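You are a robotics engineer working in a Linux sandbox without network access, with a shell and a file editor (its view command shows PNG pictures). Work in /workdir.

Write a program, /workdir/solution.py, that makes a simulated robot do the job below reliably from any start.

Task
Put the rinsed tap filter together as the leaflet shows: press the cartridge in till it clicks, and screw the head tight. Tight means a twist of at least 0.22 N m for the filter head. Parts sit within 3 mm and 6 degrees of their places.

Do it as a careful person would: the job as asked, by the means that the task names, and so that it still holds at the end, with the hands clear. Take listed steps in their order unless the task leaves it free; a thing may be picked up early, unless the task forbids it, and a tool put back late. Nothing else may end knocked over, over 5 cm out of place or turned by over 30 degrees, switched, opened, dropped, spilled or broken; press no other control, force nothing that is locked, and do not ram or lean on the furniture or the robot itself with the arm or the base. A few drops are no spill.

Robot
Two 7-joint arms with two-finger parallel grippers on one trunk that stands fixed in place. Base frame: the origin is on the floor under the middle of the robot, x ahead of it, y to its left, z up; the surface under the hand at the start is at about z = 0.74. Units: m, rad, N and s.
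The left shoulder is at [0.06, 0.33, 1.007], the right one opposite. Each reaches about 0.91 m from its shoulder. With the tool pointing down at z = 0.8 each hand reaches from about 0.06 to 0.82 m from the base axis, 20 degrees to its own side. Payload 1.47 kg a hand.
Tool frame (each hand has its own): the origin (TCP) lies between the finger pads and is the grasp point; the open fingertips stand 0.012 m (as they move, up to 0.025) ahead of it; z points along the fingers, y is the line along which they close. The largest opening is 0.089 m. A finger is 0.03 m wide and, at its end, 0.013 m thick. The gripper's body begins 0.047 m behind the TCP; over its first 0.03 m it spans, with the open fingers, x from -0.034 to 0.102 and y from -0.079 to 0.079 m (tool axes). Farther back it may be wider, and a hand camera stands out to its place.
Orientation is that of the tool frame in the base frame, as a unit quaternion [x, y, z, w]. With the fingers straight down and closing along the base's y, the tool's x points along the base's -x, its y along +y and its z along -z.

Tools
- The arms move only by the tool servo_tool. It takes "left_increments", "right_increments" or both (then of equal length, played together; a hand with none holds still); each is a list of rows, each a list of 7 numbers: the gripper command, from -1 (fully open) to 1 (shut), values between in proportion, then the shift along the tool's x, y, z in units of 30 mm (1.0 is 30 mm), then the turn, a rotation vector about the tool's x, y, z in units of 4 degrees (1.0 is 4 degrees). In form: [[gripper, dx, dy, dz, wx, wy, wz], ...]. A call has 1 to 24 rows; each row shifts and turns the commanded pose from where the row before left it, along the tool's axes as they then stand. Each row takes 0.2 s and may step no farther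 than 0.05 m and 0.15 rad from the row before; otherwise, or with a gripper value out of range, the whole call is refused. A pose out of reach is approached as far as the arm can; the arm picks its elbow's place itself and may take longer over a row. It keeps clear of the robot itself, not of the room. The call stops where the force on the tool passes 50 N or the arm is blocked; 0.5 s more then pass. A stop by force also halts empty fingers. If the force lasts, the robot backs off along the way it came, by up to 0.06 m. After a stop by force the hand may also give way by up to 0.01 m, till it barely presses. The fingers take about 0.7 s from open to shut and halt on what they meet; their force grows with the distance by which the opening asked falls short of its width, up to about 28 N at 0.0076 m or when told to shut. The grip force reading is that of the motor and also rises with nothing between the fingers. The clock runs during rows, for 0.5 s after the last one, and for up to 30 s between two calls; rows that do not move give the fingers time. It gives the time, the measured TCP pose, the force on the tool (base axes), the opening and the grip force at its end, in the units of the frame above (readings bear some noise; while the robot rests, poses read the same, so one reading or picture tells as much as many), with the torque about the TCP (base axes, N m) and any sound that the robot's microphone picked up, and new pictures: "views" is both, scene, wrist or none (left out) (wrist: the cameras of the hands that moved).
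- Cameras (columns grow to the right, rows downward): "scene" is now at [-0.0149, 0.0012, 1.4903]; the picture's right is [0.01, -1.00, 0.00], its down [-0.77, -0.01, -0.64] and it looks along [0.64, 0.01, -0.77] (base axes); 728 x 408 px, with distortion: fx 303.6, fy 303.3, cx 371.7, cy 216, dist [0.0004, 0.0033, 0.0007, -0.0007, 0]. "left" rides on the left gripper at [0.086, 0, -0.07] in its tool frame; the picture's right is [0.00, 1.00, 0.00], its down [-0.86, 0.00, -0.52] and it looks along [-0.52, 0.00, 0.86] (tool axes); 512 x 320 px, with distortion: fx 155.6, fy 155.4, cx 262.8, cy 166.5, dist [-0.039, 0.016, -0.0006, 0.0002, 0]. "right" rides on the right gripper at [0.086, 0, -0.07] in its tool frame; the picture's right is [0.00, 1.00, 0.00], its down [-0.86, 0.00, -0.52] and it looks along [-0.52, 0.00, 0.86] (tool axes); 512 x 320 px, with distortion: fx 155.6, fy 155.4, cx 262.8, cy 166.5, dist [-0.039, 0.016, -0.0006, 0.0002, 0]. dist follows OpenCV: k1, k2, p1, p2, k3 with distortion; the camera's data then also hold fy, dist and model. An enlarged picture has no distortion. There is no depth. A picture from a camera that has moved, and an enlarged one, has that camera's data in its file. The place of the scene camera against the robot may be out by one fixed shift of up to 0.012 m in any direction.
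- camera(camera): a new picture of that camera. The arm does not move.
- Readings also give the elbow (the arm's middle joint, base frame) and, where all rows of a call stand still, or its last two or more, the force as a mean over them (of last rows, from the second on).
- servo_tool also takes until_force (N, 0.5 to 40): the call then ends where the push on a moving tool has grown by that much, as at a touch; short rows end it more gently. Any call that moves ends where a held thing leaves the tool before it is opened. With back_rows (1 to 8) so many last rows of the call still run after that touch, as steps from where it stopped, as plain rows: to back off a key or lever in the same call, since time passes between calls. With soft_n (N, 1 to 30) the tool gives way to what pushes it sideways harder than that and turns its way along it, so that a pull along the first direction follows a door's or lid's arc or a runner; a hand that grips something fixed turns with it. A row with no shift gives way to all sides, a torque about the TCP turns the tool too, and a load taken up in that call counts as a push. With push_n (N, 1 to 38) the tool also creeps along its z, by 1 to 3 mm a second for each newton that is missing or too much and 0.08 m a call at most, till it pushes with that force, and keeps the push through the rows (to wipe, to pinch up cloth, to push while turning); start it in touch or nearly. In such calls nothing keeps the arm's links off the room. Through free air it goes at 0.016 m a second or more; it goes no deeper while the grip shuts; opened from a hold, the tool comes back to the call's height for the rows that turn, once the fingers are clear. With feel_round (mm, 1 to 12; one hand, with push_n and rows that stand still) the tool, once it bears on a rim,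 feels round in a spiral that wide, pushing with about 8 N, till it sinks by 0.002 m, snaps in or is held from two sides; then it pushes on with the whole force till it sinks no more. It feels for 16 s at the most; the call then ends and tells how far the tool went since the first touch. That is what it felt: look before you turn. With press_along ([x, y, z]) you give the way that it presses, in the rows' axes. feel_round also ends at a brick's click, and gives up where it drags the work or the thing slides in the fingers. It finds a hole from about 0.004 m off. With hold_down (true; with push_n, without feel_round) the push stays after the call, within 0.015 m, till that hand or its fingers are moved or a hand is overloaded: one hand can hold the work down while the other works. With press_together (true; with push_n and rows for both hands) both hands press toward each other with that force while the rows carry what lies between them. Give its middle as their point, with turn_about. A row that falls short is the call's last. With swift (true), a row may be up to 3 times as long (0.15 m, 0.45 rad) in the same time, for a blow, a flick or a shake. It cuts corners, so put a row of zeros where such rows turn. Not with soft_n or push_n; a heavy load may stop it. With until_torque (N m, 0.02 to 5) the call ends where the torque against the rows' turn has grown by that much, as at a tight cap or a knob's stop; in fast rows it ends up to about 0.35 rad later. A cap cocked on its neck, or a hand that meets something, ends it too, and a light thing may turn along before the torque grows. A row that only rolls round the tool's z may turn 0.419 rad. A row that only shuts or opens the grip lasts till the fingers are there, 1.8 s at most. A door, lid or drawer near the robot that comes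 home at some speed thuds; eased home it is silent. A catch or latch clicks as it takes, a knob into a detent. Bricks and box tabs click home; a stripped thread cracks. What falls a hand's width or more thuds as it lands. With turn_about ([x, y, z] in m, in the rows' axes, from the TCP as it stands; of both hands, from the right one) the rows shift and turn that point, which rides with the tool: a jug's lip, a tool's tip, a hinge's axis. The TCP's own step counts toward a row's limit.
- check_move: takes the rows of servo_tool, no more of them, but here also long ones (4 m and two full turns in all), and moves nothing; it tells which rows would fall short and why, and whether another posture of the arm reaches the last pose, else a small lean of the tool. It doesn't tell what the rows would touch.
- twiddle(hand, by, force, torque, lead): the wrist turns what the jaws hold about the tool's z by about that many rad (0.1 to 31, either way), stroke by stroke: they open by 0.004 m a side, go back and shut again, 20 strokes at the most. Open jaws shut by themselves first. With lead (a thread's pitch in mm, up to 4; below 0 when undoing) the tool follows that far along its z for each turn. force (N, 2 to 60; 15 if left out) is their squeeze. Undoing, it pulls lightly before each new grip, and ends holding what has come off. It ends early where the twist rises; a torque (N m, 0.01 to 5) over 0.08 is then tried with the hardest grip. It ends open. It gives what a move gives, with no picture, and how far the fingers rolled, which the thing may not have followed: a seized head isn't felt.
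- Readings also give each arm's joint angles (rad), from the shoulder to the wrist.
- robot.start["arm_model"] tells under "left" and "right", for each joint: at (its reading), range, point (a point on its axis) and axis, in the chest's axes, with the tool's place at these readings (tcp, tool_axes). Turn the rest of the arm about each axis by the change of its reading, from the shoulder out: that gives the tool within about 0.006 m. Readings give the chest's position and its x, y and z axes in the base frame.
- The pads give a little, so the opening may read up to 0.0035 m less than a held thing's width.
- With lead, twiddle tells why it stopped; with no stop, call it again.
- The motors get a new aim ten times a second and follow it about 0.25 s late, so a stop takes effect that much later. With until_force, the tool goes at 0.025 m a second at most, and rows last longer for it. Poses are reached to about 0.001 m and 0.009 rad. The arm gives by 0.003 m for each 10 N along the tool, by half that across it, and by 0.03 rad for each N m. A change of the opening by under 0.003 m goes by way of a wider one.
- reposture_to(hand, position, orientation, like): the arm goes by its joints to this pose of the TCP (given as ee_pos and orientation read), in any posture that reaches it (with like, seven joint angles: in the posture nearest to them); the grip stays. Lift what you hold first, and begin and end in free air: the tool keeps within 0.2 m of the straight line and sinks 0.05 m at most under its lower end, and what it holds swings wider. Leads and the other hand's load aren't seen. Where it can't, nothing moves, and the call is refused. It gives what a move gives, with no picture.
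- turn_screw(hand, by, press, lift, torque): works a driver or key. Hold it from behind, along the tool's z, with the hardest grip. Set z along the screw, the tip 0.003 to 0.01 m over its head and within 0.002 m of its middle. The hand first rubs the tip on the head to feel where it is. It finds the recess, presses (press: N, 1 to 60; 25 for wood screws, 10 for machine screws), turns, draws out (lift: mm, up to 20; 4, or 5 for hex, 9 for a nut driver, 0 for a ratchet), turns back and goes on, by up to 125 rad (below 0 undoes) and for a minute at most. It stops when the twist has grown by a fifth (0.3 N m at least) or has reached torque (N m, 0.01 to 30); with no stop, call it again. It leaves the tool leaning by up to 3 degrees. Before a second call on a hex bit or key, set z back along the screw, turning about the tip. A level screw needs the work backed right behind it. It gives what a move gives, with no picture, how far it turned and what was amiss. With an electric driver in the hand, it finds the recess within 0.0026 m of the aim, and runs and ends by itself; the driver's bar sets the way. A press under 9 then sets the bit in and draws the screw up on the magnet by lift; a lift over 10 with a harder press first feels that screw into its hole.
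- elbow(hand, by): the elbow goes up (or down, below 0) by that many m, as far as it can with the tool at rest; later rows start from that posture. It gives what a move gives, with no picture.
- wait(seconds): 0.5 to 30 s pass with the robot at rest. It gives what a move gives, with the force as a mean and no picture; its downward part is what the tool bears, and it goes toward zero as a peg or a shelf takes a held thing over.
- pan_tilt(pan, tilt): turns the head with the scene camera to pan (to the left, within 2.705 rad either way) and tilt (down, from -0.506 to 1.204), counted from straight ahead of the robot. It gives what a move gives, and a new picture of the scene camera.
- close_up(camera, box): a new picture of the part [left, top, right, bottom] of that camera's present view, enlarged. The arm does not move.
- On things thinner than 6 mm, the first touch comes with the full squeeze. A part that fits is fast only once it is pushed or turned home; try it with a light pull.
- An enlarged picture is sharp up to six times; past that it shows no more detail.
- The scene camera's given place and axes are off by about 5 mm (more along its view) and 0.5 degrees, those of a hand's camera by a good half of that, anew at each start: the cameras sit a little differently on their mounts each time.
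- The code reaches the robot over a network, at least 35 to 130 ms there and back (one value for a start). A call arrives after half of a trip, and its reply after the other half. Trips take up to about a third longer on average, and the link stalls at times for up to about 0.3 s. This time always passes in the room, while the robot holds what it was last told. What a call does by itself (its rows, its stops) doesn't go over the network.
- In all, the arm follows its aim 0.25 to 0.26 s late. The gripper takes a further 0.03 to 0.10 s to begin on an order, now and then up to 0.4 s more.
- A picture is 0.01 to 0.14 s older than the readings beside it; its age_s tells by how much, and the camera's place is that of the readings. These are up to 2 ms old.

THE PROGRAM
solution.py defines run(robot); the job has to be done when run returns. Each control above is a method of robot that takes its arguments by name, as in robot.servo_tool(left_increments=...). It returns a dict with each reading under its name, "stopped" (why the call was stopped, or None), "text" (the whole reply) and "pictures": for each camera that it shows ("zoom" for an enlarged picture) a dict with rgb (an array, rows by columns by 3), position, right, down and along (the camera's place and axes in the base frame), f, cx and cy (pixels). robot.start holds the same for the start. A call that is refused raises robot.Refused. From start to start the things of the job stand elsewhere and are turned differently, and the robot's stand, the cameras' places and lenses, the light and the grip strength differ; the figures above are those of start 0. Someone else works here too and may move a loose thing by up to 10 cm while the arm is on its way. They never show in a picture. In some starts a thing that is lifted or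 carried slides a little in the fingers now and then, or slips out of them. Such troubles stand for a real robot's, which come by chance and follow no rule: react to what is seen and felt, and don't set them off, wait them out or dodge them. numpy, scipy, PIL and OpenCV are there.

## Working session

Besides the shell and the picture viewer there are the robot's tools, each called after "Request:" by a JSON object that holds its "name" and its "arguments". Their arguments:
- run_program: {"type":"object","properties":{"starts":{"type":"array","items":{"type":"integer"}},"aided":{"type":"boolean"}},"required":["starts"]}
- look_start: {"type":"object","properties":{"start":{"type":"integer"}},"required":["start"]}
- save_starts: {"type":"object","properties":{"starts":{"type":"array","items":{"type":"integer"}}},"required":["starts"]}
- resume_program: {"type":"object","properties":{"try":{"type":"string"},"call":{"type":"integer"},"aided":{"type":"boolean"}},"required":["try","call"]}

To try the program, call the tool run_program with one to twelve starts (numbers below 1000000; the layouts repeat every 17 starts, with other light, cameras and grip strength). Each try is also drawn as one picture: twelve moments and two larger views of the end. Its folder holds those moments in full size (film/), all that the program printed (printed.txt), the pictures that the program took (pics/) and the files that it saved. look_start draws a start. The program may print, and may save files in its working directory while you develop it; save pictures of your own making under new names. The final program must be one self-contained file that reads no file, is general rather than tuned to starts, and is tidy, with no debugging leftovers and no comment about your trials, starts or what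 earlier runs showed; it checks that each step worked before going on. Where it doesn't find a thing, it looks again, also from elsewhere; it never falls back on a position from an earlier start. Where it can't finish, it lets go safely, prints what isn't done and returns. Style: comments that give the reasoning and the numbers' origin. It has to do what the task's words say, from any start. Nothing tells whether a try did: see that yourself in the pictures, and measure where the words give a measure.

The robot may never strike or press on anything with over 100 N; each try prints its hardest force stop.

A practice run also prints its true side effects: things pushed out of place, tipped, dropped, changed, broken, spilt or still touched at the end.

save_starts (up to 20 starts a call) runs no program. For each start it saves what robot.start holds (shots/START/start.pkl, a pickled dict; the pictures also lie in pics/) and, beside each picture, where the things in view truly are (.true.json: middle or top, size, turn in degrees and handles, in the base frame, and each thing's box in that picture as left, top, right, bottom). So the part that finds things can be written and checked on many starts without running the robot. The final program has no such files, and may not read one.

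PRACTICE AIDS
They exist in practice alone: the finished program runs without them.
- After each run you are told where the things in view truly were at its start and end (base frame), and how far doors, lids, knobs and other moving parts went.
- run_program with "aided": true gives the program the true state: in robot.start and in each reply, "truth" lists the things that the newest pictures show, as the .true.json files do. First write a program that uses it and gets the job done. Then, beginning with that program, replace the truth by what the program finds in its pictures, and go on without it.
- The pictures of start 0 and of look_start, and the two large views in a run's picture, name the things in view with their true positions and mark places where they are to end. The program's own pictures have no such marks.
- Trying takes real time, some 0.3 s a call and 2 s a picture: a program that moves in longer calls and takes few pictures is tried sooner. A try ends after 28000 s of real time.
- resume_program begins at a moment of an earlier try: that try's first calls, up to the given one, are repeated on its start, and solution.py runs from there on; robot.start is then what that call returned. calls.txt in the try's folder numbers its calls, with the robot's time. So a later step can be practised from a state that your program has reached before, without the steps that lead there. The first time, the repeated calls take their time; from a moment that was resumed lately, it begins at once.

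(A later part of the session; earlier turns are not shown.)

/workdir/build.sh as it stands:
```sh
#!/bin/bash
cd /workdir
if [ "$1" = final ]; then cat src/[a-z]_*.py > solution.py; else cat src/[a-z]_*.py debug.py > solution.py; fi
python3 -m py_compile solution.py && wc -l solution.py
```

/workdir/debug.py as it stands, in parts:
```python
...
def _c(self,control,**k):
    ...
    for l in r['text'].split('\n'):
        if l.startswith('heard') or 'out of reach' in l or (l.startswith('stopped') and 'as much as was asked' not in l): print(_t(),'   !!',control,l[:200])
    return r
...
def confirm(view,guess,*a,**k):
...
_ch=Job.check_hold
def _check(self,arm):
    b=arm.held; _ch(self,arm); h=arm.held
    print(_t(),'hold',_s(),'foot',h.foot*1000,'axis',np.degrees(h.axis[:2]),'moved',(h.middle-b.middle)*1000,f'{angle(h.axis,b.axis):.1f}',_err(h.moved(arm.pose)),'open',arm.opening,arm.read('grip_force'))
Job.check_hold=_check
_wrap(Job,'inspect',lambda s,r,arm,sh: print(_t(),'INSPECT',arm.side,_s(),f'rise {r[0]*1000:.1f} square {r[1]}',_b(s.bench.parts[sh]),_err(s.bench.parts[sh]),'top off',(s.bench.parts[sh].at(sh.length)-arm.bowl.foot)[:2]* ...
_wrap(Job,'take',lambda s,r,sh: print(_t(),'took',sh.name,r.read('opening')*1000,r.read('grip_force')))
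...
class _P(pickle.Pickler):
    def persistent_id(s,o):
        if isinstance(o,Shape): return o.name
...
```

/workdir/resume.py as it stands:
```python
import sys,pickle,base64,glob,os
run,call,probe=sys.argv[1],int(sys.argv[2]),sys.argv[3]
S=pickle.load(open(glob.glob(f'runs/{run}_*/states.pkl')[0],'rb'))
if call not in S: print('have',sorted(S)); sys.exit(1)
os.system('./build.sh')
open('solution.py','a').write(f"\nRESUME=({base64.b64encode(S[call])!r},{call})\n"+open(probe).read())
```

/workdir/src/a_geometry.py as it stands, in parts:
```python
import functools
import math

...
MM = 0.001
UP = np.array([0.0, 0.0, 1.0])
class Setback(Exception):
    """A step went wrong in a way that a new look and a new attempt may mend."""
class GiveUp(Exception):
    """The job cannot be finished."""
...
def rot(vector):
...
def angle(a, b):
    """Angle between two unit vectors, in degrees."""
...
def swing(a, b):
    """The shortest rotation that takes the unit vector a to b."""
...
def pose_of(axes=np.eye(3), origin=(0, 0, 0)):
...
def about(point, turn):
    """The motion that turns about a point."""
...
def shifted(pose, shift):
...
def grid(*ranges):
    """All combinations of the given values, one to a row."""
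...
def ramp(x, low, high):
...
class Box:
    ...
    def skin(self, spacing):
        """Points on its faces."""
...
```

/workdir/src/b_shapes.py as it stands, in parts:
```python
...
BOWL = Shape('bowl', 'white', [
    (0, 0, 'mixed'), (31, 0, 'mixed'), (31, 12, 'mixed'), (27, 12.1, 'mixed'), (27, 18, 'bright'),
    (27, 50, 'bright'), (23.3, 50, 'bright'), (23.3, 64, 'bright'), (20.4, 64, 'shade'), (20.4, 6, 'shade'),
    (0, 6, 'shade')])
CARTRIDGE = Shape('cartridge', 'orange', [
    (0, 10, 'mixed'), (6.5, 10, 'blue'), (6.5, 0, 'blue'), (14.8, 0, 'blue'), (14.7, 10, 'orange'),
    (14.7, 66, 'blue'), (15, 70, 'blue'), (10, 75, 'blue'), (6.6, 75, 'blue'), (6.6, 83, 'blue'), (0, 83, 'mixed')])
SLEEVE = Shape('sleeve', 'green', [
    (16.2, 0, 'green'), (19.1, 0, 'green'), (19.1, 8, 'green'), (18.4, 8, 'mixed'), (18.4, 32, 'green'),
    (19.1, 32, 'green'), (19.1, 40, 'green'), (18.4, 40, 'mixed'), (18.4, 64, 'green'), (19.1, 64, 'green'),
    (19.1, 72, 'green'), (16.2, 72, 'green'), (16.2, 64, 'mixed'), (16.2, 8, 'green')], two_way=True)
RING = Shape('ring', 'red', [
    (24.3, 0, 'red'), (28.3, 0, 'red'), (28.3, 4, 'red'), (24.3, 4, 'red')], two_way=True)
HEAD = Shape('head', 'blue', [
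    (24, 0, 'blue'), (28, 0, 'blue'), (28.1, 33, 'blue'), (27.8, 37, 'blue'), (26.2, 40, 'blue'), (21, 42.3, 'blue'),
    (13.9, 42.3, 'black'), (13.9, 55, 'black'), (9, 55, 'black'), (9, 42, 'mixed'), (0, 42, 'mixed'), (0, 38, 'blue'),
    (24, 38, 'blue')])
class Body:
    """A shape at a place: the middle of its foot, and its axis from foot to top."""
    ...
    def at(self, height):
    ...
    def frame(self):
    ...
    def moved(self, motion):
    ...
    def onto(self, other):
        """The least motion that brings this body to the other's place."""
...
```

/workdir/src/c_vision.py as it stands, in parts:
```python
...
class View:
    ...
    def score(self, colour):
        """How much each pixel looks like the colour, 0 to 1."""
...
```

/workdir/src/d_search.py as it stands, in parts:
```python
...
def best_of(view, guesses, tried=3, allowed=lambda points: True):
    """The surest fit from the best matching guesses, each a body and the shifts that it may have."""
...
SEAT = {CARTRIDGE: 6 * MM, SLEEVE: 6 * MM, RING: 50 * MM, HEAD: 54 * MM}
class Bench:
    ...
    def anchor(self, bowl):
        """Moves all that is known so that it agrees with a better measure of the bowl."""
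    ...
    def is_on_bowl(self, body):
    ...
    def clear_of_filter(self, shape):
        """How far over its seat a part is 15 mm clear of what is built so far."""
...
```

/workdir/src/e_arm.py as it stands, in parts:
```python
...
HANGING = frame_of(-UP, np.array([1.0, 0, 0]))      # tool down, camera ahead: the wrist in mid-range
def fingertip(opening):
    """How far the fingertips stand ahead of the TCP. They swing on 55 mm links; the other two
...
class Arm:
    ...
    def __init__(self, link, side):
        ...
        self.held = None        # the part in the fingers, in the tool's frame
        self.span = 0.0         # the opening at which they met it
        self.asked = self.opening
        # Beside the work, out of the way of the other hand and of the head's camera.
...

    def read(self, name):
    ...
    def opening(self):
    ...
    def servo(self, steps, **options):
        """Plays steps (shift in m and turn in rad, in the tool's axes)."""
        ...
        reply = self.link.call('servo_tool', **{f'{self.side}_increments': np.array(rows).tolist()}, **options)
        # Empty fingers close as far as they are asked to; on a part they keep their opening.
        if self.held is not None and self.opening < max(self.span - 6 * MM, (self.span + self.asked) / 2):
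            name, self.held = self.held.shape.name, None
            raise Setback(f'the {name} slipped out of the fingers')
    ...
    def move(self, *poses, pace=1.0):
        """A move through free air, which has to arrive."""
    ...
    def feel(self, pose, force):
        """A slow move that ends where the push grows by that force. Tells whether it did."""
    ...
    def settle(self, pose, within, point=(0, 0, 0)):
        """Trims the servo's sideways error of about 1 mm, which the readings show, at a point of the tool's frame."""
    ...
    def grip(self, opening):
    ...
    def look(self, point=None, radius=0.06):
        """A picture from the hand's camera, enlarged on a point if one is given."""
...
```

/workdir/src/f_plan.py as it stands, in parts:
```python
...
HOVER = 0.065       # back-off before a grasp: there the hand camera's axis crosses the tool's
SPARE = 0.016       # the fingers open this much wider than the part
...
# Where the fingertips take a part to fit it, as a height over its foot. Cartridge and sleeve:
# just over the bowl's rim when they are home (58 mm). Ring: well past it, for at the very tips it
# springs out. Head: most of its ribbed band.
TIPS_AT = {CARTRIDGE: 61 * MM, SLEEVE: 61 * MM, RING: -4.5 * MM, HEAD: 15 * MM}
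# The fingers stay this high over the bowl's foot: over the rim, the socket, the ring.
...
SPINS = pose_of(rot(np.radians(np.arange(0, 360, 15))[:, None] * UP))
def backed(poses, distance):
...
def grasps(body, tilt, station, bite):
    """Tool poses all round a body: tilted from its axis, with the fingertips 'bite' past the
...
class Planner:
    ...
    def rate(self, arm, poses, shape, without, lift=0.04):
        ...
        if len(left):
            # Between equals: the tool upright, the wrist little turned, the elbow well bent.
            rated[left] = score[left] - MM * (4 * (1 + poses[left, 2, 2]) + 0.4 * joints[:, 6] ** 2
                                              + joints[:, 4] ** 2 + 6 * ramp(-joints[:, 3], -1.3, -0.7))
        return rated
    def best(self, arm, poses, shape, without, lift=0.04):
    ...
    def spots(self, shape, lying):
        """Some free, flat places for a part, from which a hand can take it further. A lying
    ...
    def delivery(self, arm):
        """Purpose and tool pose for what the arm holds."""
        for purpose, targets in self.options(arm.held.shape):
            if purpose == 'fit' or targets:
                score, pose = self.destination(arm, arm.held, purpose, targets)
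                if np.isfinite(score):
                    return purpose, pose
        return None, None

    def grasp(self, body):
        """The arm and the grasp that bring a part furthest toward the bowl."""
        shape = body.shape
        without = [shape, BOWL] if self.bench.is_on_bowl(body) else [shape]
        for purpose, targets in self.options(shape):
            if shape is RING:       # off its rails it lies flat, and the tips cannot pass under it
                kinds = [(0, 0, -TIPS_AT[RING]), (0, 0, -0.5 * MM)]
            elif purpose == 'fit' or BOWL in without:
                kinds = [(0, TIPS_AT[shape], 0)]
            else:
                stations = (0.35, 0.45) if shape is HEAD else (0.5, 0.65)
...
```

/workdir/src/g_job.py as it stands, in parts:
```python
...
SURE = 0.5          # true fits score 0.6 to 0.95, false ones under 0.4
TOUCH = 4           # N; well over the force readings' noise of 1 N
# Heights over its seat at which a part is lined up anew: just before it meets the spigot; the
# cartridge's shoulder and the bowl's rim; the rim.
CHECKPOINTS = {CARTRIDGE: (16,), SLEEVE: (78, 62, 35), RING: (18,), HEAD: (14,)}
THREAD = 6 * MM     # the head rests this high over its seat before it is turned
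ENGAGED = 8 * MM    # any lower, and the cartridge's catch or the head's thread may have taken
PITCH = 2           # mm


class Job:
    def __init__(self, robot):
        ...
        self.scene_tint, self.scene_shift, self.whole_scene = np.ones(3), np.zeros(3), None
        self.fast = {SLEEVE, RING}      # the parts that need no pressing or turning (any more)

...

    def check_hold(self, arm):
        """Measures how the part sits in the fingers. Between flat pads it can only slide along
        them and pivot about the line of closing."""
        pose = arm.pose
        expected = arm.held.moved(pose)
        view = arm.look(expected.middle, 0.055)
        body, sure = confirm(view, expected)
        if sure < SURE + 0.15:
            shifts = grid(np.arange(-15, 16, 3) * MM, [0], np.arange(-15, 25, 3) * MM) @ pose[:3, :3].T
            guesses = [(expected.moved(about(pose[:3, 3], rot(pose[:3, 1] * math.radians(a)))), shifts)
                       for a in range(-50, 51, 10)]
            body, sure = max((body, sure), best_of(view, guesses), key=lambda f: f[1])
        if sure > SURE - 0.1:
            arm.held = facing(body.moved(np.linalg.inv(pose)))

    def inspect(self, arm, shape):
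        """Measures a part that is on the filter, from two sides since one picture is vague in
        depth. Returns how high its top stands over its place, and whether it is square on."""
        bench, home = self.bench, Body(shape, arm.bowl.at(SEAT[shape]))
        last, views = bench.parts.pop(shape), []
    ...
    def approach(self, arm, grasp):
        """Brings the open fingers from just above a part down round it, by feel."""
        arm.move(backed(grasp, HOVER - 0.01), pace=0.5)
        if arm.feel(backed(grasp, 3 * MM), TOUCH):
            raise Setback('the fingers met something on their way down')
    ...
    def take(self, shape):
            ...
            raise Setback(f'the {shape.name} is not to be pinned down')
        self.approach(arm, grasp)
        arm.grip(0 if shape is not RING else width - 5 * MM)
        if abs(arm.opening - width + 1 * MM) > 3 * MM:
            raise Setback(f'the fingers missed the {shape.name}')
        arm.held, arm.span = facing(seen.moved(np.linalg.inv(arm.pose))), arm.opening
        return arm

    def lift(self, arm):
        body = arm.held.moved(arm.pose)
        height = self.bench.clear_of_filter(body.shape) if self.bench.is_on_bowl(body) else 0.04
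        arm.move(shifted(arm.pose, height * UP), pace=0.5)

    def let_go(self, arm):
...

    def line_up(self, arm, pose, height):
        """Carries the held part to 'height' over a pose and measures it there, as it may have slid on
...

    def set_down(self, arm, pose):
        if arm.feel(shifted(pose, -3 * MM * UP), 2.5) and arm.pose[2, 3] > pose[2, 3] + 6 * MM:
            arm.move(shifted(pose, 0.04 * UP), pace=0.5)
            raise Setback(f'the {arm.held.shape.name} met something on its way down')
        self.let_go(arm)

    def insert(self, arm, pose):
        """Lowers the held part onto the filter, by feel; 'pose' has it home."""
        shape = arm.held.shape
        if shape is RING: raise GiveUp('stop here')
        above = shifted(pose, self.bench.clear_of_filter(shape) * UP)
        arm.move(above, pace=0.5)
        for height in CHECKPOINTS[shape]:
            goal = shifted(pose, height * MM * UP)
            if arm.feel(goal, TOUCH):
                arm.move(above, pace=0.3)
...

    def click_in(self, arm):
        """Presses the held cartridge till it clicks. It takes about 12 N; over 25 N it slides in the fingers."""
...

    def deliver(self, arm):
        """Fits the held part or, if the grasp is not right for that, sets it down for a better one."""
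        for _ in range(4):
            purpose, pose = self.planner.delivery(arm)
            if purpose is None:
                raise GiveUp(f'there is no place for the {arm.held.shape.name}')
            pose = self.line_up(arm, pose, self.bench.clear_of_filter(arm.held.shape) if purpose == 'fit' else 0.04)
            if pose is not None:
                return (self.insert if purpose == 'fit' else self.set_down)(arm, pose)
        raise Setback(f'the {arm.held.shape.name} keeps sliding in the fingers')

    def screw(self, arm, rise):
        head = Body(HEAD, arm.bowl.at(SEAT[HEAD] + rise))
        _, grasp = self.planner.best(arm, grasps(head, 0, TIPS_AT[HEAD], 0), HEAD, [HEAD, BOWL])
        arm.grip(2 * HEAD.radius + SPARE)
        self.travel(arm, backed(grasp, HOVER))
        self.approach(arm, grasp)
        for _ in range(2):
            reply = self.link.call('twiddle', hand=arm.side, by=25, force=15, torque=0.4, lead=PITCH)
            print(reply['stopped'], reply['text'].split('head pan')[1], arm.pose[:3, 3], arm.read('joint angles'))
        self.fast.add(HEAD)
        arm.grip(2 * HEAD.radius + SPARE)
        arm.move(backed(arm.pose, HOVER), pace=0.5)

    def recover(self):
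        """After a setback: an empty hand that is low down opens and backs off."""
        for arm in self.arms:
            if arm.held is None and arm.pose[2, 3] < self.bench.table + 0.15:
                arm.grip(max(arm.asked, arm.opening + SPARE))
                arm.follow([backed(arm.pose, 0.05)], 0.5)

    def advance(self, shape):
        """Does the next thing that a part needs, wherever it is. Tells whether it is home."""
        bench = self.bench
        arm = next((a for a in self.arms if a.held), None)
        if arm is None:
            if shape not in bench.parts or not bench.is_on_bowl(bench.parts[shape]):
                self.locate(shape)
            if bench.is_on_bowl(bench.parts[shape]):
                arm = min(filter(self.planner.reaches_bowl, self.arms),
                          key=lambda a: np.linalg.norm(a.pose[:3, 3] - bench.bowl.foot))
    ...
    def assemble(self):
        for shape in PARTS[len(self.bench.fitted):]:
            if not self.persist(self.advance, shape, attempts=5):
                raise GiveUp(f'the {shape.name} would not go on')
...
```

```bash
cd /workdir && python3 - <<'EOF'
p='src/g_job.py'; s=open(p).read()
s=s.replace('''        self.approach(arm, grasp)
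        arm.grip(0 if shape is not RING else width - 5 * MM)
''','''        self.approach(arm, grasp)
        if shape is RING:
            # The nearly shut fingers go on till they are 2.5 mm past it or touch what it lies on.
            # Then they shut by stages, to half their force: a hard pinch makes it ride up and tilt.
            arm.grip(width + 5 * MM)
            arm.feel(backed(grasp, -2.5 * MM - TIPS_AT[RING]), LIGHT)
            for squeeze in (-1.7, 1.6, 5):
                arm.grip(width - squeeze * MM)
        else:
            arm.grip(0)
''')
s=s.replace('''        body = arm.held.moved(arm.pose)
        height = self.bench.clear_of_filter(body.shape) if self.bench.is_on_bowl(body) else 0.04
        arm.move(shifted(arm.pose, height * UP), pace=0.5)
''','''        """Lifts the part just taken. One that is askew on the filter is first set level, by raising
        its low side; otherwise it would wedge and carry the bowl along."""
        pose, body, height = arm.pose, arm.held.moved(arm.pose), 0.04
        if self.bench.is_on_bowl(body):
            high_side = body.foot + body.shape.radius * body.frame[:3, 0]
            pose, height = about(high_side, swing(body.axis, UP)) @ pose, self.bench.clear_of_filter(body.shape)
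            arm.move(pose, pace=0.15)
        arm.move(shifted(pose, height * UP), pace=0.5)
''')
a=s.index('    def insert(self'); b=s.index('    def click_in')
s=s[:a]+'''    def lower(self, arm, pose, height):
        """Lowers the held part, by feel, to a height over its seat; 'pose' has it home. The parts have
        about 1 mm of play and the arm is no steadier than that, so one may land on an edge. It is
        then raised and tried again, each time a little further round a spiral. Tells whether it got there."""
        for _ in range(4):
            aim = shifted(pose, 0.3 * MM * math.sqrt(self.catches) * rot(2.4 * self.catches * UP)[:, 0])
            arm.settle(shifted(aim, (arm.pose[2, 3] - aim[2, 3]) * UP), 0.35 * MM, arm.held.foot)
            if not arm.feel(shifted(aim, height * UP), LIGHT) or arm.pose[2, 3] - pose[2, 3] < ENGAGED:
                return True
            self.catches += 1
            arm.move(shifted(arm.pose, 4 * MM * UP))
        return False

    def insert(self, arm, pose):
        """Puts the held part onto the filter; 'pose' has it home."""
        shape = arm.held.shape
        if not all(self.lower(arm, pose, height * MM) for height in (*CHECKPOINTS[shape], -2)):
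            arm.move(shifted(pose, self.bench.clear_of_filter(shape) * UP), pace=0.3)
            raise Setback(f'the {shape.name} caught on its way in')
        if shape is CARTRIDGE:
            self.click_in(arm)
        self.let_go(arm)

'''+s[b:]
s=s.replace("TOUCH = 4           # N; well over the force readings' noise of 1 N\n","TOUCH = 4           # N; well over the force readings' noise of 1 N\nLIGHT = 2           # N; more would tilt the ring in the fingers\n")
s=s.replace("CHECKPOINTS = {CARTRIDGE: (16,), SLEEVE: (78, 62, 35), RING: (18,), HEAD: (14,)}","CHECKPOINTS = {CARTRIDGE: (18,), SLEEVE: (78, 62), RING: (18,), HEAD: (14,)}")
s=s.replace("        self.fast = {","        self.catches = 0                # how often the present part has landed on an edge\n        self.fast = {")
s=s.replace("            if not self.persist(self.advance, shape, attempts=5):","            self.catches = 0\n            if not self.persist(self.advance, shape, attempts=6):")
s=s.replace("""        arm.move(backed(grasp, HOVER - 0.01), pace=0.5)
""","""        arm.move(backed(grasp, HOVER - 0.01), pace=0.3)
""")
open(p,'w').write(s)

p='src/f_plan.py'; s=open(p).read()
s=s.replace("""Ring: well past it, for at the very tips it
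# springs out. Head""","""Ring: just clear of what it lies
# on; they feel their way on from there. Head""")
s=s.replace("RING: -4.5 * MM","RING: 0.8 * MM")
s=s.replace("""            if shape is RING:       # off its rails it lies flat, and the tips cannot pass under it
                kinds = [(0, 0, -TIPS_AT[RING]), (0, 0, -0.5 * MM)]
            elif purpose == 'fit' or BOWL in without:
""","""            if purpose == 'fit' or shape is RING or BOWL in without:
""")
s=s.replace("""            rated[left] = score[left] - MM * (4 * (1 + poses[left, 2, 2]) + 0.4 * joints[:, 6] ** 2
                                              + joints[:, 4] ** 2 + 6 * ramp(-joints[:, 3], -1.3, -0.7))""","""            across = -poses[left, 1, 3] * np.sign(arm.chain.shoulder[1])
            rated[left] = score[left] - MM * (4 * (1 + poses[left, 2, 2]) + 0.4 * joints[:, 6] ** 2 + joints[:, 4] ** 2
                                              + 6 * ramp(-joints[:, 3], -1.3, -0.7) + 4 * ramp(across, -0.1, 0.3))""")
s=s.replace("# Between equals: the tool upright, the wrist little turned, the elbow well bent.","# Between equals: the tool upright, the wrist little turned, the elbow well bent, the hand on its own side.")
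open(p,'w').write(s)
EOF
cat > cont.py <<'EOF'
def probe(job):
    job.catches=0
    job.assemble()
    for arm in job.arms: job.park(arm)
EOF
python3 resume.py 022 112 cont.py
```

```text
1534 solution.py
```

Request:
{"name": "resume_program", "arguments": {"try": "022_start7", "call": 112, "aided": true}}

```text
start 7: the program ran to its end; ended at 376 s after 84 calls; force stops 0; side effects: none; picture: runs/028_start7/film.png
truly, at the start (base frame, m): mesh sleeve middle [0.42, -0.106, 0.776], turned -42.0 degrees; sealing ring middle [0.51, -0.18, 0.76], turned -90.0 degrees; filter cartridge middle [0.651, -0.057, 0.791], turned 34.0 degrees; filter head middle [0.488, 0.044, 0.778], turned 68.0 degrees; filter bowl middle [0.555, -0.06, 0.782], turned -90.0 degrees; steel plate middle [0.555, -0.06, 0.751], turned -90.0 degrees
truly, at the end (base frame, m): mesh sleeve middle [0.555, -0.061, 0.792], turned -52.0 degrees; sealing ring middle [0.555, -0.06, 0.802], turned -75.0 degrees; filter cartridge middle [0.555, -0.06, 0.798], turned 39.0 degrees; filter head middle [0.555, -0.06, 0.832], turned 40.0 degrees
 0.3 -0.7  0.3]
[143 222s] INSPECT right [0.94, 0.94, 0.85, 0.86] rise -0.0 square True ring mid[555.8 -61.9 801.2] tilt0.5  ERR[ 0.8 -0.9 -0.8] truetilt 0 top off [ 0.1 -0.6]
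[145 227s] spot head True [0.88] head mid[487.2  44.7 777.1] tilt0.8  ERR[-0.8  0.7 -0.9] truetilt 0
[145 227s] GRASP head left [487.3  44.7 786.3] lean 1 q[0.6 0.4 0.  2.1 0.  0.7 0.1]
[149 233s] examine left [0.9] head mid[487.7  44.1 776. ] tilt0.2  ERR[-0.3  0.1 -2. ] truetilt 0 | from bowl [-66.4 103.8 -54.1]
[151 237s]   feel False z787.1 miss[ 0.1  0.9 -1.1] rot[ 0.1 -0.3  0.4] F[0.  0.2 0. ]
[152 238s]   settle miss[ 0.3 -0.1 -1. ] rot[ 0.1 -0.2 -0.2] F[0.7 0.4 0.3]
[153 239s]   feel False z785.1 miss[-0.3 -0.3 -0.1] rot[-0.   0.3  0.3] F[-0.5  0.  -0.5]
[154 240s] took head 56.5 27.6
[155 242s] DELIVER fit left [553.8 -59.9 839.4] lean 0 q[ 0.7  0.7  0.   1.5  0.   1.  -0.1]
[158 246s] hold [0.78] foot [ 0.7 -0.1 36.5] axis [-0.2  0. ] moved [ 0.5  0.3 -0.3] 0.1  ERR[-0.2 -0.  -1.9] truetilt 0 open 0.057 27.7
[163 250s]   settle miss[-0.7 -0.1 -0.5] rot[ 0.   0.1 -0.1] F[0.1 0.1 0. ]
[164 252s]   feel False z852.2 miss[-0.3  1.7 -0.9] rot[ 0.1 -0.3 -0.2] F[ 0.1 -0.2  0.3]
[167 255s]   settle miss[-0.2  0.1  1.8] rot[ 0.1 -0.   0.1] F[ 0.3  0.8 -0.7]
[168 256s]   feel True z848.7 miss[-0.3  0.3 11.6] rot[0.1 0.1 0.3] F[-0.7  0.7 -2.1]
[169 256s]   settle miss[-0. -0.  0.] rot[0.1 0.1 0.1] F[-1.1 -1.1 -2.2]
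[170 258s]   feel True z845.3 miss[ 0.8 -0.1  8.2] rot[-0.4 -0.1 -0.3] F[-0.1  0.3 -0.9]
[178 268s] INSPECT left [0.92, 0.92, 0.9, 0.9] rise 5.6 square True head mid[553.5 -59.9 835.7] tilt0.2  ERR[-0.5  0.1 -2.3] truetilt 0 top off [-0.5 -0.2]
[182 275s]   feel False z846.5 miss[-0.4 -0.8 -1.3] rot[-0.1 -0.2 -0.2] F[ 0.5 -0.8 -0.8]
[184 277s]   settle miss[0.3 0.1 0.5] rot[-0.1 -0.2 -0.2] F[-1.  1. -1.]
[185 277s]   feel False z844.4 miss[-0.5 -0.8 -0.4] rot[0.3 0.1 0.2] F[-0.4  0.1  0.3]
None , tilt: [0.0, 0.899]
fingers rolled: 18.675
strokes: 7 [ 0.6 -0.1  0.8] [ 0.1  0.8  0.7  1.4 -0.6  1.1 -2.8]
[187 359s]    !! twiddle stopped: the twist at the wrist rose to the torque asked for
the twist at the wrist rose to the torque asked for , tilt: [0.0, 0.899]
fingers rolled: 0.384
strokes: 2
stopped: the twist at the wrist rose to the torque asked for [ 0.6 -0.1  0.8] [ 0.5  0.7  0.3  1.5 -0.2  1.  -0.3]
[195 370s] INSPECT left [0.86, 0.86, 0.92, 0.88] rise -0.4 square True head mid[553.8 -59.7 829.7] tilt0.5  ERR[-1.2  0.3 -2.3] truetilt 0 top off [-0.1 -0.1]
[196 376s] END
```

```bash
cd /workdir && cat runs/$(ls runs | tail -1)/printed.txt | grep -v -e spot | cut -c1-260
```

```text
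[113 182s] GRASP ring right [ 506.6 -183.1  781.5] lean 5 q[ 0.3  0.3  0.   2.3 -0.   0.5  0.1]
[117 189s] examine right [0.82] ring mid[ 511.2 -180.8  760.2] tilt0.6  ERR[ 1.2 -0.8  0.2] truetilt 0 | from bowl [ -44.5 -119.6  -41. ]
[119 193s]   feel False z784.2 miss[1.5 0.2 0.6] rot[-0.   0.3  0.1] F[ 0.5  0.  -1. ]
[120 193s]   settle miss[ 0.3  0.4 -0.3] rot[ 0.  -0.2  0. ] F[0.  0.3 0.1]
[121 194s]   feel False z780.1 miss[ 0.4  0.3 -0.5] rot[ 0.  -0.2  0. ] F[ 0.4 -0.4  0.3]
[123 196s]   feel True z779.0 miss[-0.4  0.4  1.7] rot[ 0.  -0.2  0.1] F[ 1.  -1.   1.1]
[126 199s] took ring 55.7 15.2
[127 200s] DELIVER fit right [556.2 -61.9 821. ] lean 0 q[0.5 0.5 0.  1.8 0.  0.8 0. ]
[130 204s] hold [0.93] foot [-0.4  1.1 21.7] axis [ 1.2 -2. ] moved [-0.1  1.8 -0.1] 2.1  ERR[ 1.  -0.7 -0.6] truetilt 2 open 0.056 14.9
[132 206s]   settle miss[ 0.   0.1 -0.6] rot[-0.2  0.1  0. ] F[0.9 0.  0.8]
[133 208s]   feel False z838.6 miss[ 1.1 -0.4 -0.3] rot[-0.3  0.  -0.1] F[ 0.  -0.4 -0.8]
[134 209s]   settle miss[-0.1 -0.3  0. ] rot[0.3 0.  0. ] F[0.2 0.  0.1]
[135 211s]   feel True z821.6 miss[ 0.5 -0.   2.7] rot[ 0.3  0.  -0.1] F[ 0.3 -0.7  0.3]
[143 222s] INSPECT right [0.94, 0.94, 0.85, 0.86] rise -0.0 square True ring mid[555.8 -61.9 801.2] tilt0.5  ERR[ 0.8 -0.9 -0.8] truetilt 0 top off [ 0.1 -0.6]
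[145 227s] GRASP head left [487.3  44.7 786.3] lean 1 q[0.6 0.4 0.  2.1 0.  0.7 0.1]
[149 233s] examine left [0.9] head mid[487.7  44.1 776. ] tilt0.2  ERR[-0.3  0.1 -2. ] truetilt 0 | from bowl [-66.4 103.8 -54.1]
[151 237s]   feel False z787.1 miss[ 0.1  0.9 -1.1] rot[ 0.1 -0.3  0.4] F[0.  0.2 0. ]
[152 238s]   settle miss[ 0.3 -0.1 -1. ] rot[ 0.1 -0.2 -0.2] F[0.7 0.4 0.3]
[153 239s]   feel False z785.1 miss[-0.3 -0.3 -0.1] rot[-0.   0.3  0.3] F[-0.5  0.  -0.5]
[154 240s] took head 56.5 27.6
[155 242s] DELIVER fit left [553.8 -59.9 839.4] lean 0 q[ 0.7  0.7  0.   1.5  0.   1.  -0.1]
[158 246s] hold [0.78] foot [ 0.7 -0.1 36.5] axis [-0.2  0. ] moved [ 0.5  0.3 -0.3] 0.1  ERR[-0.2 -0.  -1.9] truetilt 0 open 0.057 27.7
[163 250s]   settle miss[-0.7 -0.1 -0.5] rot[ 0.   0.1 -0.1] F[0.1 0.1 0. ]
[164 252s]   feel False z852.2 miss[-0.3  1.7 -0.9] rot[ 0.1 -0.3 -0.2] F[ 0.1 -0.2  0.3]
[167 255s]   settle miss[-0.2  0.1  1.8] rot[ 0.1 -0.   0.1] F[ 0.3  0.8 -0.7]
[168 256s]   feel True z848.7 miss[-0.3  0.3 11.6] rot[0.1 0.1 0.3] F[-0.7  0.7 -2.1]
[169 256s]   settle miss[-0. -0.  0.] rot[0.1 0.1 0.1] F[-1.1 -1.1 -2.2]
[170 258s]   feel True z845.3 miss[ 0.8 -0.1  8.2] rot[-0.4 -0.1 -0.3] F[-0.1  0.3 -0.9]
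[178 268s] INSPECT left [0.92, 0.92, 0.9, 0.9] rise 5.6 square True head mid[553.5 -59.9 835.7] tilt0.2  ERR[-0.5  0.1 -2.3] truetilt 0 top off [-0.5 -0.2]
[182 275s]   feel False z846.5 miss[-0.4 -0.8 -1.3] rot[-0.1 -0.2 -0.2] F[ 0.5 -0.8 -0.8]
[184 277s]   settle miss[0.3 0.1 0.5] rot[-0.1 -0.2 -0.2] F[-1.  1. -1.]
[185 277s]   feel False z844.4 miss[-0.5 -0.8 -0.4] rot[0.3 0.1 0.2] F[-0.4  0.1  0.3]
None , tilt: [0.0, 0.899]
fingers rolled: 18.675
strokes: 7 [ 0.6 -0.1  0.8] [ 0.1  0.8  0.7  1.4 -0.6  1.1 -2.8]
[187 359s]    !! twiddle stopped: the twist at the wrist rose to the torque asked for
the twist at the wrist rose to the torque asked for , tilt: [0.0, 0.899]
fingers rolled: 0.384
strokes: 2
stopped: the twist at the wrist rose to the torque asked for [ 0.6 -0.1  0.8] [ 0.5  0.7  0.3  1.5 -0.2  1.  -0.3]
[195 370s] INSPECT left [0.86, 0.86, 0.92, 0.88] rise -0.4 square True head mid[553.8 -59.7 829.7] tilt0.5  ERR[-1.2  0.3 -2.3] truetilt 0 top off [-0.1 -0.1]
[196 376s] END
```

```bash
cd /workdir && tail -12 runs/028_start7/calls.txt; python3 - <<'EOF'
p='resume.py'; s=open(p).read()
s=s.replace("if call not in S: print('have',sorted(S)); sys.exit(1)","key=max(k for k in S if k<=call); print('state',key,'of',sorted(S))").replace("S[call]","S[key]")
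open(p,'w').write(s)
EOF
cat > p15.py <<'EOF'
def probe(job):
    np.set_printoptions(precision=2)
    arm=job.arms[1]; link=job.link
    def T(tag):
        r=link.call('wait',seconds=0.6); m=arm.read('moment'); 
        keys={k:v for k,v in r.items() if k.startswith('left_mean')}
        link.call('camera',camera='left'); print(tag,'roll',np.degrees(np.arctan2(*arm.pose[1::-1,0])).round(1),'M',m,keys,[(t['centre'],t['yaw']) for t in link.readings['truth'] if t['name'] in('filter head','filter bowl')])
    print(arm.opening); T('open')
    arm.grip(0); T('shut')
    for i in range(2):
        r=arm.servo(np.tile([0,0,0,0,0,0.02],(20,1)),until_torque=0.35); T(r['stopped'])
        arm.grip(0.064); T('open'); arm.grip(0)
    for i in range(14):
        r=arm.servo(np.tile([0,0,0,0,0,-0.02],(1,1))); T('back')
EOF
python3 resume.py 028 187 p15.py
```

```text
185 277.3 s servo_tool
186 339.1 s twiddle
187 359.1 s twiddle
188 360.4 s servo_tool
189 361.7 s servo_tool
190 364.6 s servo_tool
191 365.7 s wait
192 365.7 s close_up
193 369.2 s servo_tool
194 370.2 s wait
195 370.3 s close_up
196 376.3 s servo_tool
1534 solution.py
state 178 of [112, 113, 126, 127, 130, 137, 143, 145, 154, 155, 158, 172, 178, 189]
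```

Request:
{"name": "resume_program", "arguments": {"try": "028_start7", "call": 187, "aided": true}}

```text
start 7: the program ran to its end; ended at 402 s after 61 calls; force stops 0; side effects: filter head is still touched; picture: runs/029_start7/film.png
truly, at the start (base frame, m): mesh sleeve middle [0.42, -0.106, 0.776], turned -42.0 degrees; sealing ring middle [0.51, -0.18, 0.76], turned -90.0 degrees; filter cartridge middle [0.651, -0.057, 0.791], turned 34.0 degrees; filter head middle [0.488, 0.044, 0.778], turned 68.0 degrees; filter bowl middle [0.555, -0.06, 0.782], turned -90.0 degrees; steel plate middle [0.555, -0.06, 0.751], turned -90.0 degrees
truly, at the end (base frame, m): sealing ring middle [0.555, -0.06, 0.802], turned -74.0 degrees; filter head middle [0.555, -0.06, 0.832], turned 52.0 degrees; filter bowl middle [0.555, -0.06, 0.782], turned -88.0 degrees; steel plate middle [0.555, -0.06, 0.751], turned -90.0 degrees; tap filter leaflet middle [0.854, -0.008, 0.873], turned -107.0 degrees
nd): the torque grew by the amount asked; the commanded pose is now the measured one
stopped in row 2 (left hand): the torque grew by the amount asked; the commanded pose is now the measured one roll -66.3 M [ 0.05 -0.02  0.02] {'left_mean force': [-0.02, -0.01, 0.14]} [([0.555, -0.06, 0.832], 36.0), ([0.555, -0.06, 0.782], -92.0)]
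open roll -66.3 M [-0.03  0.02 -0.01] {'left_mean force': [-0.44, -0.01, 0.19]} [([0.555, -0.06, 0.832], 36.0), ([0.555, -0.06, 0.782], -92.0)]
back roll -65.3 M [-0.02  0.02  0.01] {'left_mean force': [-0.56, 0.24, 2.19]} [([0.555, -0.06, 0.832], 37.0), ([0.555, -0.06, 0.782], -91.0)]
back roll -64.1 M [ 0.03  0.01 -0.02] {'left_mean force': [-0.32, 0.32, 2.83]} [([0.555, -0.06, 0.832], 38.0), ([0.555, -0.06, 0.782], -90.0)]
back roll -62.9 M [ 0.02 -0.02 -0.02] {'left_mean force': [0.24, -0.07, 0.28]} [([0.555, -0.06, 0.832], 39.0), ([0.555, -0.06, 0.782], -89.0)]
back roll -61.8 M [-0.02  0.05 -0.04] {'left_mean force': [-0.36, -0.62, 0.04]} [([0.555, -0.06, 0.832], 40.0), ([0.555, -0.06, 0.782], -88.0)]
back roll -61.5 M [ 0.02  0.01 -0.45] {'left_mean force': [0.22, 0.04, -0.2]} [([0.555, -0.06, 0.832], 41.0), ([0.555, -0.06, 0.782], -88.0)]
back roll -60.3 M [ 0.04  0.03 -0.58] {'left_mean force': [0.16, 0.37, 0.04]} [([0.555, -0.06, 0.832], 42.0), ([0.555, -0.06, 0.782], -88.0)]
back roll -59.2 M [-0.04  0.04 -0.58] {'left_mean force': [-2.0, -1.39, 0.27]} [([0.555, -0.06, 0.832], 43.0), ([0.555, -0.06, 0.782], -88.0)]
back roll -58.0 M [ 0.01  0.03 -0.44] {'left_mean force': [-0.52, -0.49, -0.16]} [([0.555, -0.06, 0.832], 44.0), ([0.555, -0.06, 0.782], -88.0)]
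back roll -56.5 M [ 0.   -0.03 -0.35] {'left_mean force': [-0.05, -0.11, 0.15]} [([0.555, -0.06, 0.832], 46.0), ([0.555, -0.06, 0.782], -88.0)]
back roll -55.5 M [-0.03 -0.03 -0.32] {'left_mean force': [-0.18, 0.09, -0.34]} [([0.555, -0.06, 0.832], 47.0), ([0.555, -0.06, 0.782], -88.0)]
back roll -54.1 M [ 0.01 -0.01 -0.25] {'left_mean force': [-0.02, -0.35, -0.05]} [([0.555, -0.06, 0.832], 48.0), ([0.555, -0.06, 0.782], -88.0)]
back roll -53.0 M [ 0.02 -0.02 -0.22] {'left_mean force': [0.15, 0.19, 0.19]} [([0.555, -0.06, 0.832], 49.0), ([0.555, -0.06, 0.782], -88.0)]
back roll -51.8 M [ 0.1   0.01 -0.19] {'left_mean force': [-0.88, 2.44, 0.78]} [([0.555, -0.06, 0.832], 50.0), ([0.555, -0.06, 0.782], -88.0)]
back roll -50.5 M [-0.02  0.02 -0.17] {'left_mean force': [-0.31, 0.81, -0.39]} [([0.555, -0.06, 0.832], 52.0), ([0.555, -0.06, 0.782], -88.0)]
[248 402s] END
```

```bash
cd /workdir && cat runs/$(ls runs | tail -1)/printed.txt | grep -v -e spot | cut -c1-260
```

```text
0.071
open roll -63.5 M [-0.01  0.   -0.02] {'left_mean force': [0.09, -0.08, 0.06]} [([0.555, -0.061, 0.832], 39.0), ([0.555, -0.061, 0.782], -90.0)]
shut roll -63.6 M [-0.02 -0.05  0.  ] {'left_mean force': [-0.37, 0.22, 0.08]} [([0.555, -0.061, 0.832], 39.0), ([0.555, -0.061, 0.782], -90.0)]
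[193 364s]    !! servo_tool stopped in row 5 (left hand): the torque grew by the amount asked; the commanded pose is now the measured one
stopped in row 5 (left hand): the torque grew by the amount asked; the commanded pose is now the measured one roll -66.2 M [-0.02  0.02  0.02] {'left_mean force': [-0.19, 0.01, -0.07]} [([0.555, -0.06, 0.832], 36.0), ([0.555, -0.06, 0.782], -92.0)]
open roll -66.2 M [0.01 0.   0.  ] {'left_mean force': [0.05, 0.06, 0.0]} [([0.555, -0.06, 0.832], 36.0), ([0.555, -0.06, 0.782], -92.0)]
[200 370s]    !! servo_tool stopped in row 2 (left hand): the torque grew by the amount asked; the commanded pose is now the measured one
stopped in row 2 (left hand): the torque grew by the amount asked; the commanded pose is now the measured one roll -66.3 M [ 0.05 -0.02  0.02] {'left_mean force': [-0.02, -0.01, 0.14]} [([0.555, -0.06, 0.832], 36.0), ([0.555, -0.06, 0.782], -92.0)]
open roll -66.3 M [-0.03  0.02 -0.01] {'left_mean force': [-0.44, -0.01, 0.19]} [([0.555, -0.06, 0.832], 36.0), ([0.555, -0.06, 0.782], -92.0)]
back roll -65.3 M [-0.02  0.02  0.01] {'left_mean force': [-0.56, 0.24, 2.19]} [([0.555, -0.06, 0.832], 37.0), ([0.555, -0.06, 0.782], -91.0)]
back roll -64.1 M [ 0.03  0.01 -0.02] {'left_mean force': [-0.32, 0.32, 2.83]} [([0.555, -0.06, 0.832], 38.0), ([0.555, -0.06, 0.782], -90.0)]
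back roll -62.9 M [ 0.02 -0.02 -0.02] {'left_mean force': [0.24, -0.07, 0.28]} [([0.555, -0.06, 0.832], 39.0), ([0.555, -0.06, 0.782], -89.0)]
back roll -61.8 M [-0.02  0.05 -0.04] {'left_mean force': [-0.36, -0.62, 0.04]} [([0.555, -0.06, 0.832], 40.0), ([0.555, -0.06, 0.782], -88.0)]
back roll -61.5 M [ 0.02  0.01 -0.45] {'left_mean force': [0.22, 0.04, -0.2]} [([0.555, -0.06, 0.832], 41.0), ([0.555, -0.06, 0.782], -88.0)]
back roll -60.3 M [ 0.04  0.03 -0.58] {'left_mean force': [0.16, 0.37, 0.04]} [([0.555, -0.06, 0.832], 42.0), ([0.555, -0.06, 0.782], -88.0)]
back roll -59.2 M [-0.04  0.04 -0.58] {'left_mean force': [-2.0, -1.39, 0.27]} [([0.555, -0.06, 0.832], 43.0), ([0.555, -0.06, 0.782], -88.0)]
back roll -58.0 M [ 0.01  0.03 -0.44] {'left_mean force': [-0.52, -0.49, -0.16]} [([0.555, -0.06, 0.832], 44.0), ([0.555, -0.06, 0.782], -88.0)]
back roll -56.5 M [ 0.   -0.03 -0.35] {'left_mean force': [-0.05, -0.11, 0.15]} [([0.555, -0.06, 0.832], 46.0), ([0.555, -0.06, 0.782], -88.0)]
back roll -55.5 M [-0.03 -0.03 -0.32] {'left_mean force': [-0.18, 0.09, -0.34]} [([0.555, -0.06, 0.832], 47.0), ([0.555, -0.06, 0.782], -88.0)]
back roll -54.1 M [ 0.01 -0.01 -0.25] {'left_mean force': [-0.02, -0.35, -0.05]} [([0.555, -0.06, 0.832], 48.0), ([0.555, -0.06, 0.782], -88.0)]
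back roll -53.0 M [ 0.02 -0.02 -0.22] {'left_mean force': [0.15, 0.19, 0.19]} [([0.555, -0.06, 0.832], 49.0), ([0.555, -0.06, 0.782], -88.0)]
back roll -51.8 M [ 0.1   0.01 -0.19] {'left_mean force': [-0.88, 2.44, 0.78]} [([0.555, -0.06, 0.832], 50.0), ([0.555, -0.06, 0.782], -88.0)]
back roll -50.5 M [-0.02  0.02 -0.17] {'left_mean force': [-0.31, 0.81, -0.39]} [([0.555, -0.06, 0.832], 52.0), ([0.555, -0.06, 0.782], -88.0)]
[248 402s] END
```

```bash
cd /workdir && python3 - <<'EOF'
p='src/e_arm.py'; s=open(p).read()
s=s.replace("        self.span = 0.0         # the opening at which they met it\n","")
s=s.replace("""        # Empty fingers close as far as they are asked to; on a part they keep their opening.
        if self.held is not None and self.opening < max(self.span - 6 * MM, (self.span + self.asked) / 2):
""","""        if self.held is not None and self.opening < self.asked + 2 * MM:    # only empty fingers close that far
""")
open(p,'w').write(s)

p='src/f_plan.py'; s=open(p).read()
s=s.replace('''        """Purpose and tool pose for what the arm holds."""
        for purpose, targets in self.options(arm.held.shape):
            if purpose == 'fit' or targets:
                score, pose = self.destination(arm, arm.held, purpose, targets)
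                if np.isfinite(score):
                    return purpose, pose
        return None, None
''','''        """Purpose and tool pose for what the arm holds."""
        for purpose, targets in self.options(arm.held.shape):
            if purpose == 'fit' or targets:
                score, pose = self.destination(arm, arm.held, purpose, targets)
                if np.isfinite(score):
                    return purpose, pose
        return 'leave', self.leaving(arm)

    def leaving(self, arm):
        """The last resort: a tool pose that has the held part on a free spot, whichever way it hangs."""
        shape = arm.held.shape
        lowest = max(arm.held.skin()[:, 2].max(), fingertip(2 * shape.radius) + 1 * MM)
        poses = [shifted(SPINS @ pose_of(HANGING), spot.foot + lowest * UP) for spot in self.spots(shape, False)]
        score, pose = self.best(arm, np.reshape(poses, (-1, 4, 4)), shape, [shape])
        if not np.isfinite(score):
            raise Setback(f'there is no place for the {shape.name}')
        return pose
''')
open(p,'w').write(s)

p='src/g_job.py'; s=open(p).read()
a=s.index('    def check_hold'); b=s.index('    def inspect')
s=s[:a]+'''    def check_hold(self, arm):
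        """Measures how the part sits in the fingers, and tells whether it could. Between flat pads
        it can only slide along them and pivot about the line of closing."""
        pose = arm.pose
        expected = arm.held.moved(pose)
        view = arm.look(expected.middle, 0.055)
        body, sure = confirm(view, expected)
        if sure < SURE + 0.25:
            shifts = grid(np.arange(-15, 16, 3) * MM, [0], np.arange(-15, 25, 3) * MM) @ pose[:3, :3].T
            grip = pose[:3, 3] + pose[:3, 2] * (fingertip(arm.opening) - 5 * MM)
            guesses = [(expected.moved(about(grip, rot(pose[:3, 1] * math.radians(a)))), shifts) for a in range(-90, 91, 10)]
            other, other_sure = best_of(view, guesses)
            if other_sure > max(sure, SURE + 0.1):
                body, sure = other, other_sure
        if sure > SURE:
            arm.held = facing(body.moved(np.linalg.inv(pose)))
        return sure > SURE

'''+s[b:]
s=s.replace("        arm.held, arm.span = facing(seen.moved(np.linalg.inv(arm.pose))), arm.opening\n","        arm.held = facing(seen.moved(np.linalg.inv(arm.pose)))\n")
a=s.index('    def line_up'); b=s.index('    def lower')
s=s[:a]+'''    def set_down(self, arm, pose):
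        """Sets the held part on the bench, by feel; 'pose' has it there."""
        if arm.feel(shifted(pose, -3 * MM * UP), LIGHT) and arm.pose[2, 3] > pose[2, 3] + 8 * MM:
            arm.move(shifted(pose, 0.04 * UP), pace=0.5)
            raise Setback(f'the {arm.held.shape.name} met something on its way down')
        self.let_go(arm)

    def put_aside(self, arm):
        """Gets rid of the held part without a drop, even if it is not known how it hangs."""
        pose = self.planner.leaving(arm)
        self.travel(arm, shifted(pose, 0.04 * UP))
        arm.feel(shifted(pose, -0.02 * UP), LIGHT)
        self.let_go(arm)

'''+s[b:]
a=s.index('    def deliver'); b=s.index('    def recover')
s=s[:a]+'''    def deliver(self, arm):
        """Fits the held part or, if the grasp is not right for that, sets it down for a better one.
        It may slide on the way, so it is measured anew just over the place."""
        for _ in range(4):
            purpose, pose = self.planner.delivery(arm)
            if pose is None:
                break
            before = arm.held
            self.travel(arm, shifted(pose, (self.bench.clear_of_filter(before.shape) if purpose == 'fit' else 0.04) * UP))
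            if not self.check_hold(arm):
                break
            if np.linalg.norm(arm.held.middle - before.middle) < 5 * MM and angle(arm.held.axis, before.axis) < 6:
                return (self.insert if purpose == 'fit' else self.set_down)(arm, pose @ arm.held.onto(before))
        self.put_aside(arm)

    def screw(self, arm, rise):
        """Turns the head down from that height over its seat, and tries whether it is tight."""
        wide = 2 * HEAD.radius + SPARE
        head = Body(HEAD, arm.bowl.at(SEAT[HEAD] + rise))
        score, grasp = self.planner.best(arm, grasps(head, 0, TIPS_AT[HEAD], 0), HEAD, [HEAD, BOWL])
        if not np.isfinite(score):
            raise Setback('there is no room to turn the head')
        arm.grip(wide)
        self.travel(arm, backed(grasp, HOVER))
        self.approach(arm, grasp)
        for _ in range(2):      # a call lasts for nearly three turns, and the thread has a little more
            if self.link.call('twiddle', hand=arm.side, by=20, force=15, torque=1.6 * TIGHT, lead=PITCH)['stopped']:
                break
        # The proof, from a fresh grasp: within a slow turn of 17 degrees the twist has to rise.
        arm.grip(wide)
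        grasp = shifted(grasp, -rise * UP)
        arm.move(grasp)
        arm.settle(grasp, 0.7 * MM)
        arm.grip(0)
        if 'torque grew' in str(arm.servo(np.tile([0, 0, 0, 0, 0, 0.02], (15, 1)), until_torque=1.4 * TIGHT)['stopped']):
            self.fast.add(HEAD)
        arm.grip(wide)
        arm.move(backed(arm.pose, HOVER), pace=0.5)

'''+s[b:]
a=s.index('    def persist')
s=s[:a]+'''    def persist(self, step, *arguments, attempts=3):
        """Repeats a step, through any setbacks, till it tells that it is done."""
        for _ in range(attempts):
            try:
                if step(*arguments):
                    return True
            except Setback as why:
                print(f'Trying again: {why}.')
                with contextlib.suppress(Setback):
                    self.recover()
        return False

    def prepare(self):
        """Clears the view, finds the things, and measures the bowl with each hand."""
        for arm in self.arms:
            self.reposture(arm)
        self.find_bench()
        self.survey()
        for arm in self.arms:
            self.calibrate(arm)
            if arm is self.arms[0]:
                self.scene_shift += self.bench.anchor(arm.bowl)
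                self.bench.rails = None
        return True

    def assemble(self):
        for shape in PARTS[len(self.bench.fitted):]:
            self.catches = 0
            # Two rounds do for a part that stands, four for one that lies; the rest is for mishaps.
            if not self.persist(self.advance, shape, attempts=16):
                raise GiveUp(f'the {shape.name} would not go on')
            self.bench.fitted.append(shape)
            del self.bench.parts[shape]

    def withdraw(self, arm):
        """Leaves a hand empty and clear of the work."""
        if arm.held is not None:
            self.put_aside(arm)
        self.park(arm)
        return True

    def run(self):
        try:
            if not self.persist(self.prepare):
                raise GiveUp('the bowl could not be measured')
            self.assemble()
            print('The filter is together, the cartridge clicked in and the head tight.')
        except GiveUp as why:
            left = [shape.name for shape in PARTS if not self.bench or shape not in self.bench.fitted]
            print(f'Giving up: {why}. Not fitted: {", ".join(left)}.')
        if self.bench:
            for arm in self.arms:
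                self.persist(self.withdraw, arm)


def run(robot):
    Job(robot).run()
'''
s=s.replace("PITCH = 2           # mm\n","PITCH = 2           # mm, measured\nTIGHT = 0.22        # N m, given\n")
open(p,'w').write(s)

p='src/f_plan.py'; s=open(p).read()
s=s.replace("        return 'leave', self.leaving(arm)\n","        return None, None\n")
open(p,'w').write(s)
p='src/a_geometry.py'; s=open(p).read()
s=s.replace("import functools\n","import contextlib\nimport functools\n")
open(p,'w').write(s)
p='debug.py'; s=open(p).read()
s=s.replace("b=arm.held; _ch(self,arm); h=arm.held","b=arm.held; r=_ch(self,arm); h=arm.held")
s=s.replace("'open',arm.opening,arm.read('grip_force'))\n","'open',arm.opening,arm.read('grip_force'))\n    return r\n")
s=s.replace("and 'as much as was asked' not in l)","and 'as much as was asked' not in l) or (control=='twiddle' and l.startswith('fingers'))")
open(p,'w').write(s)
EOF
./build.sh
```

```text
1582 solution.py
```

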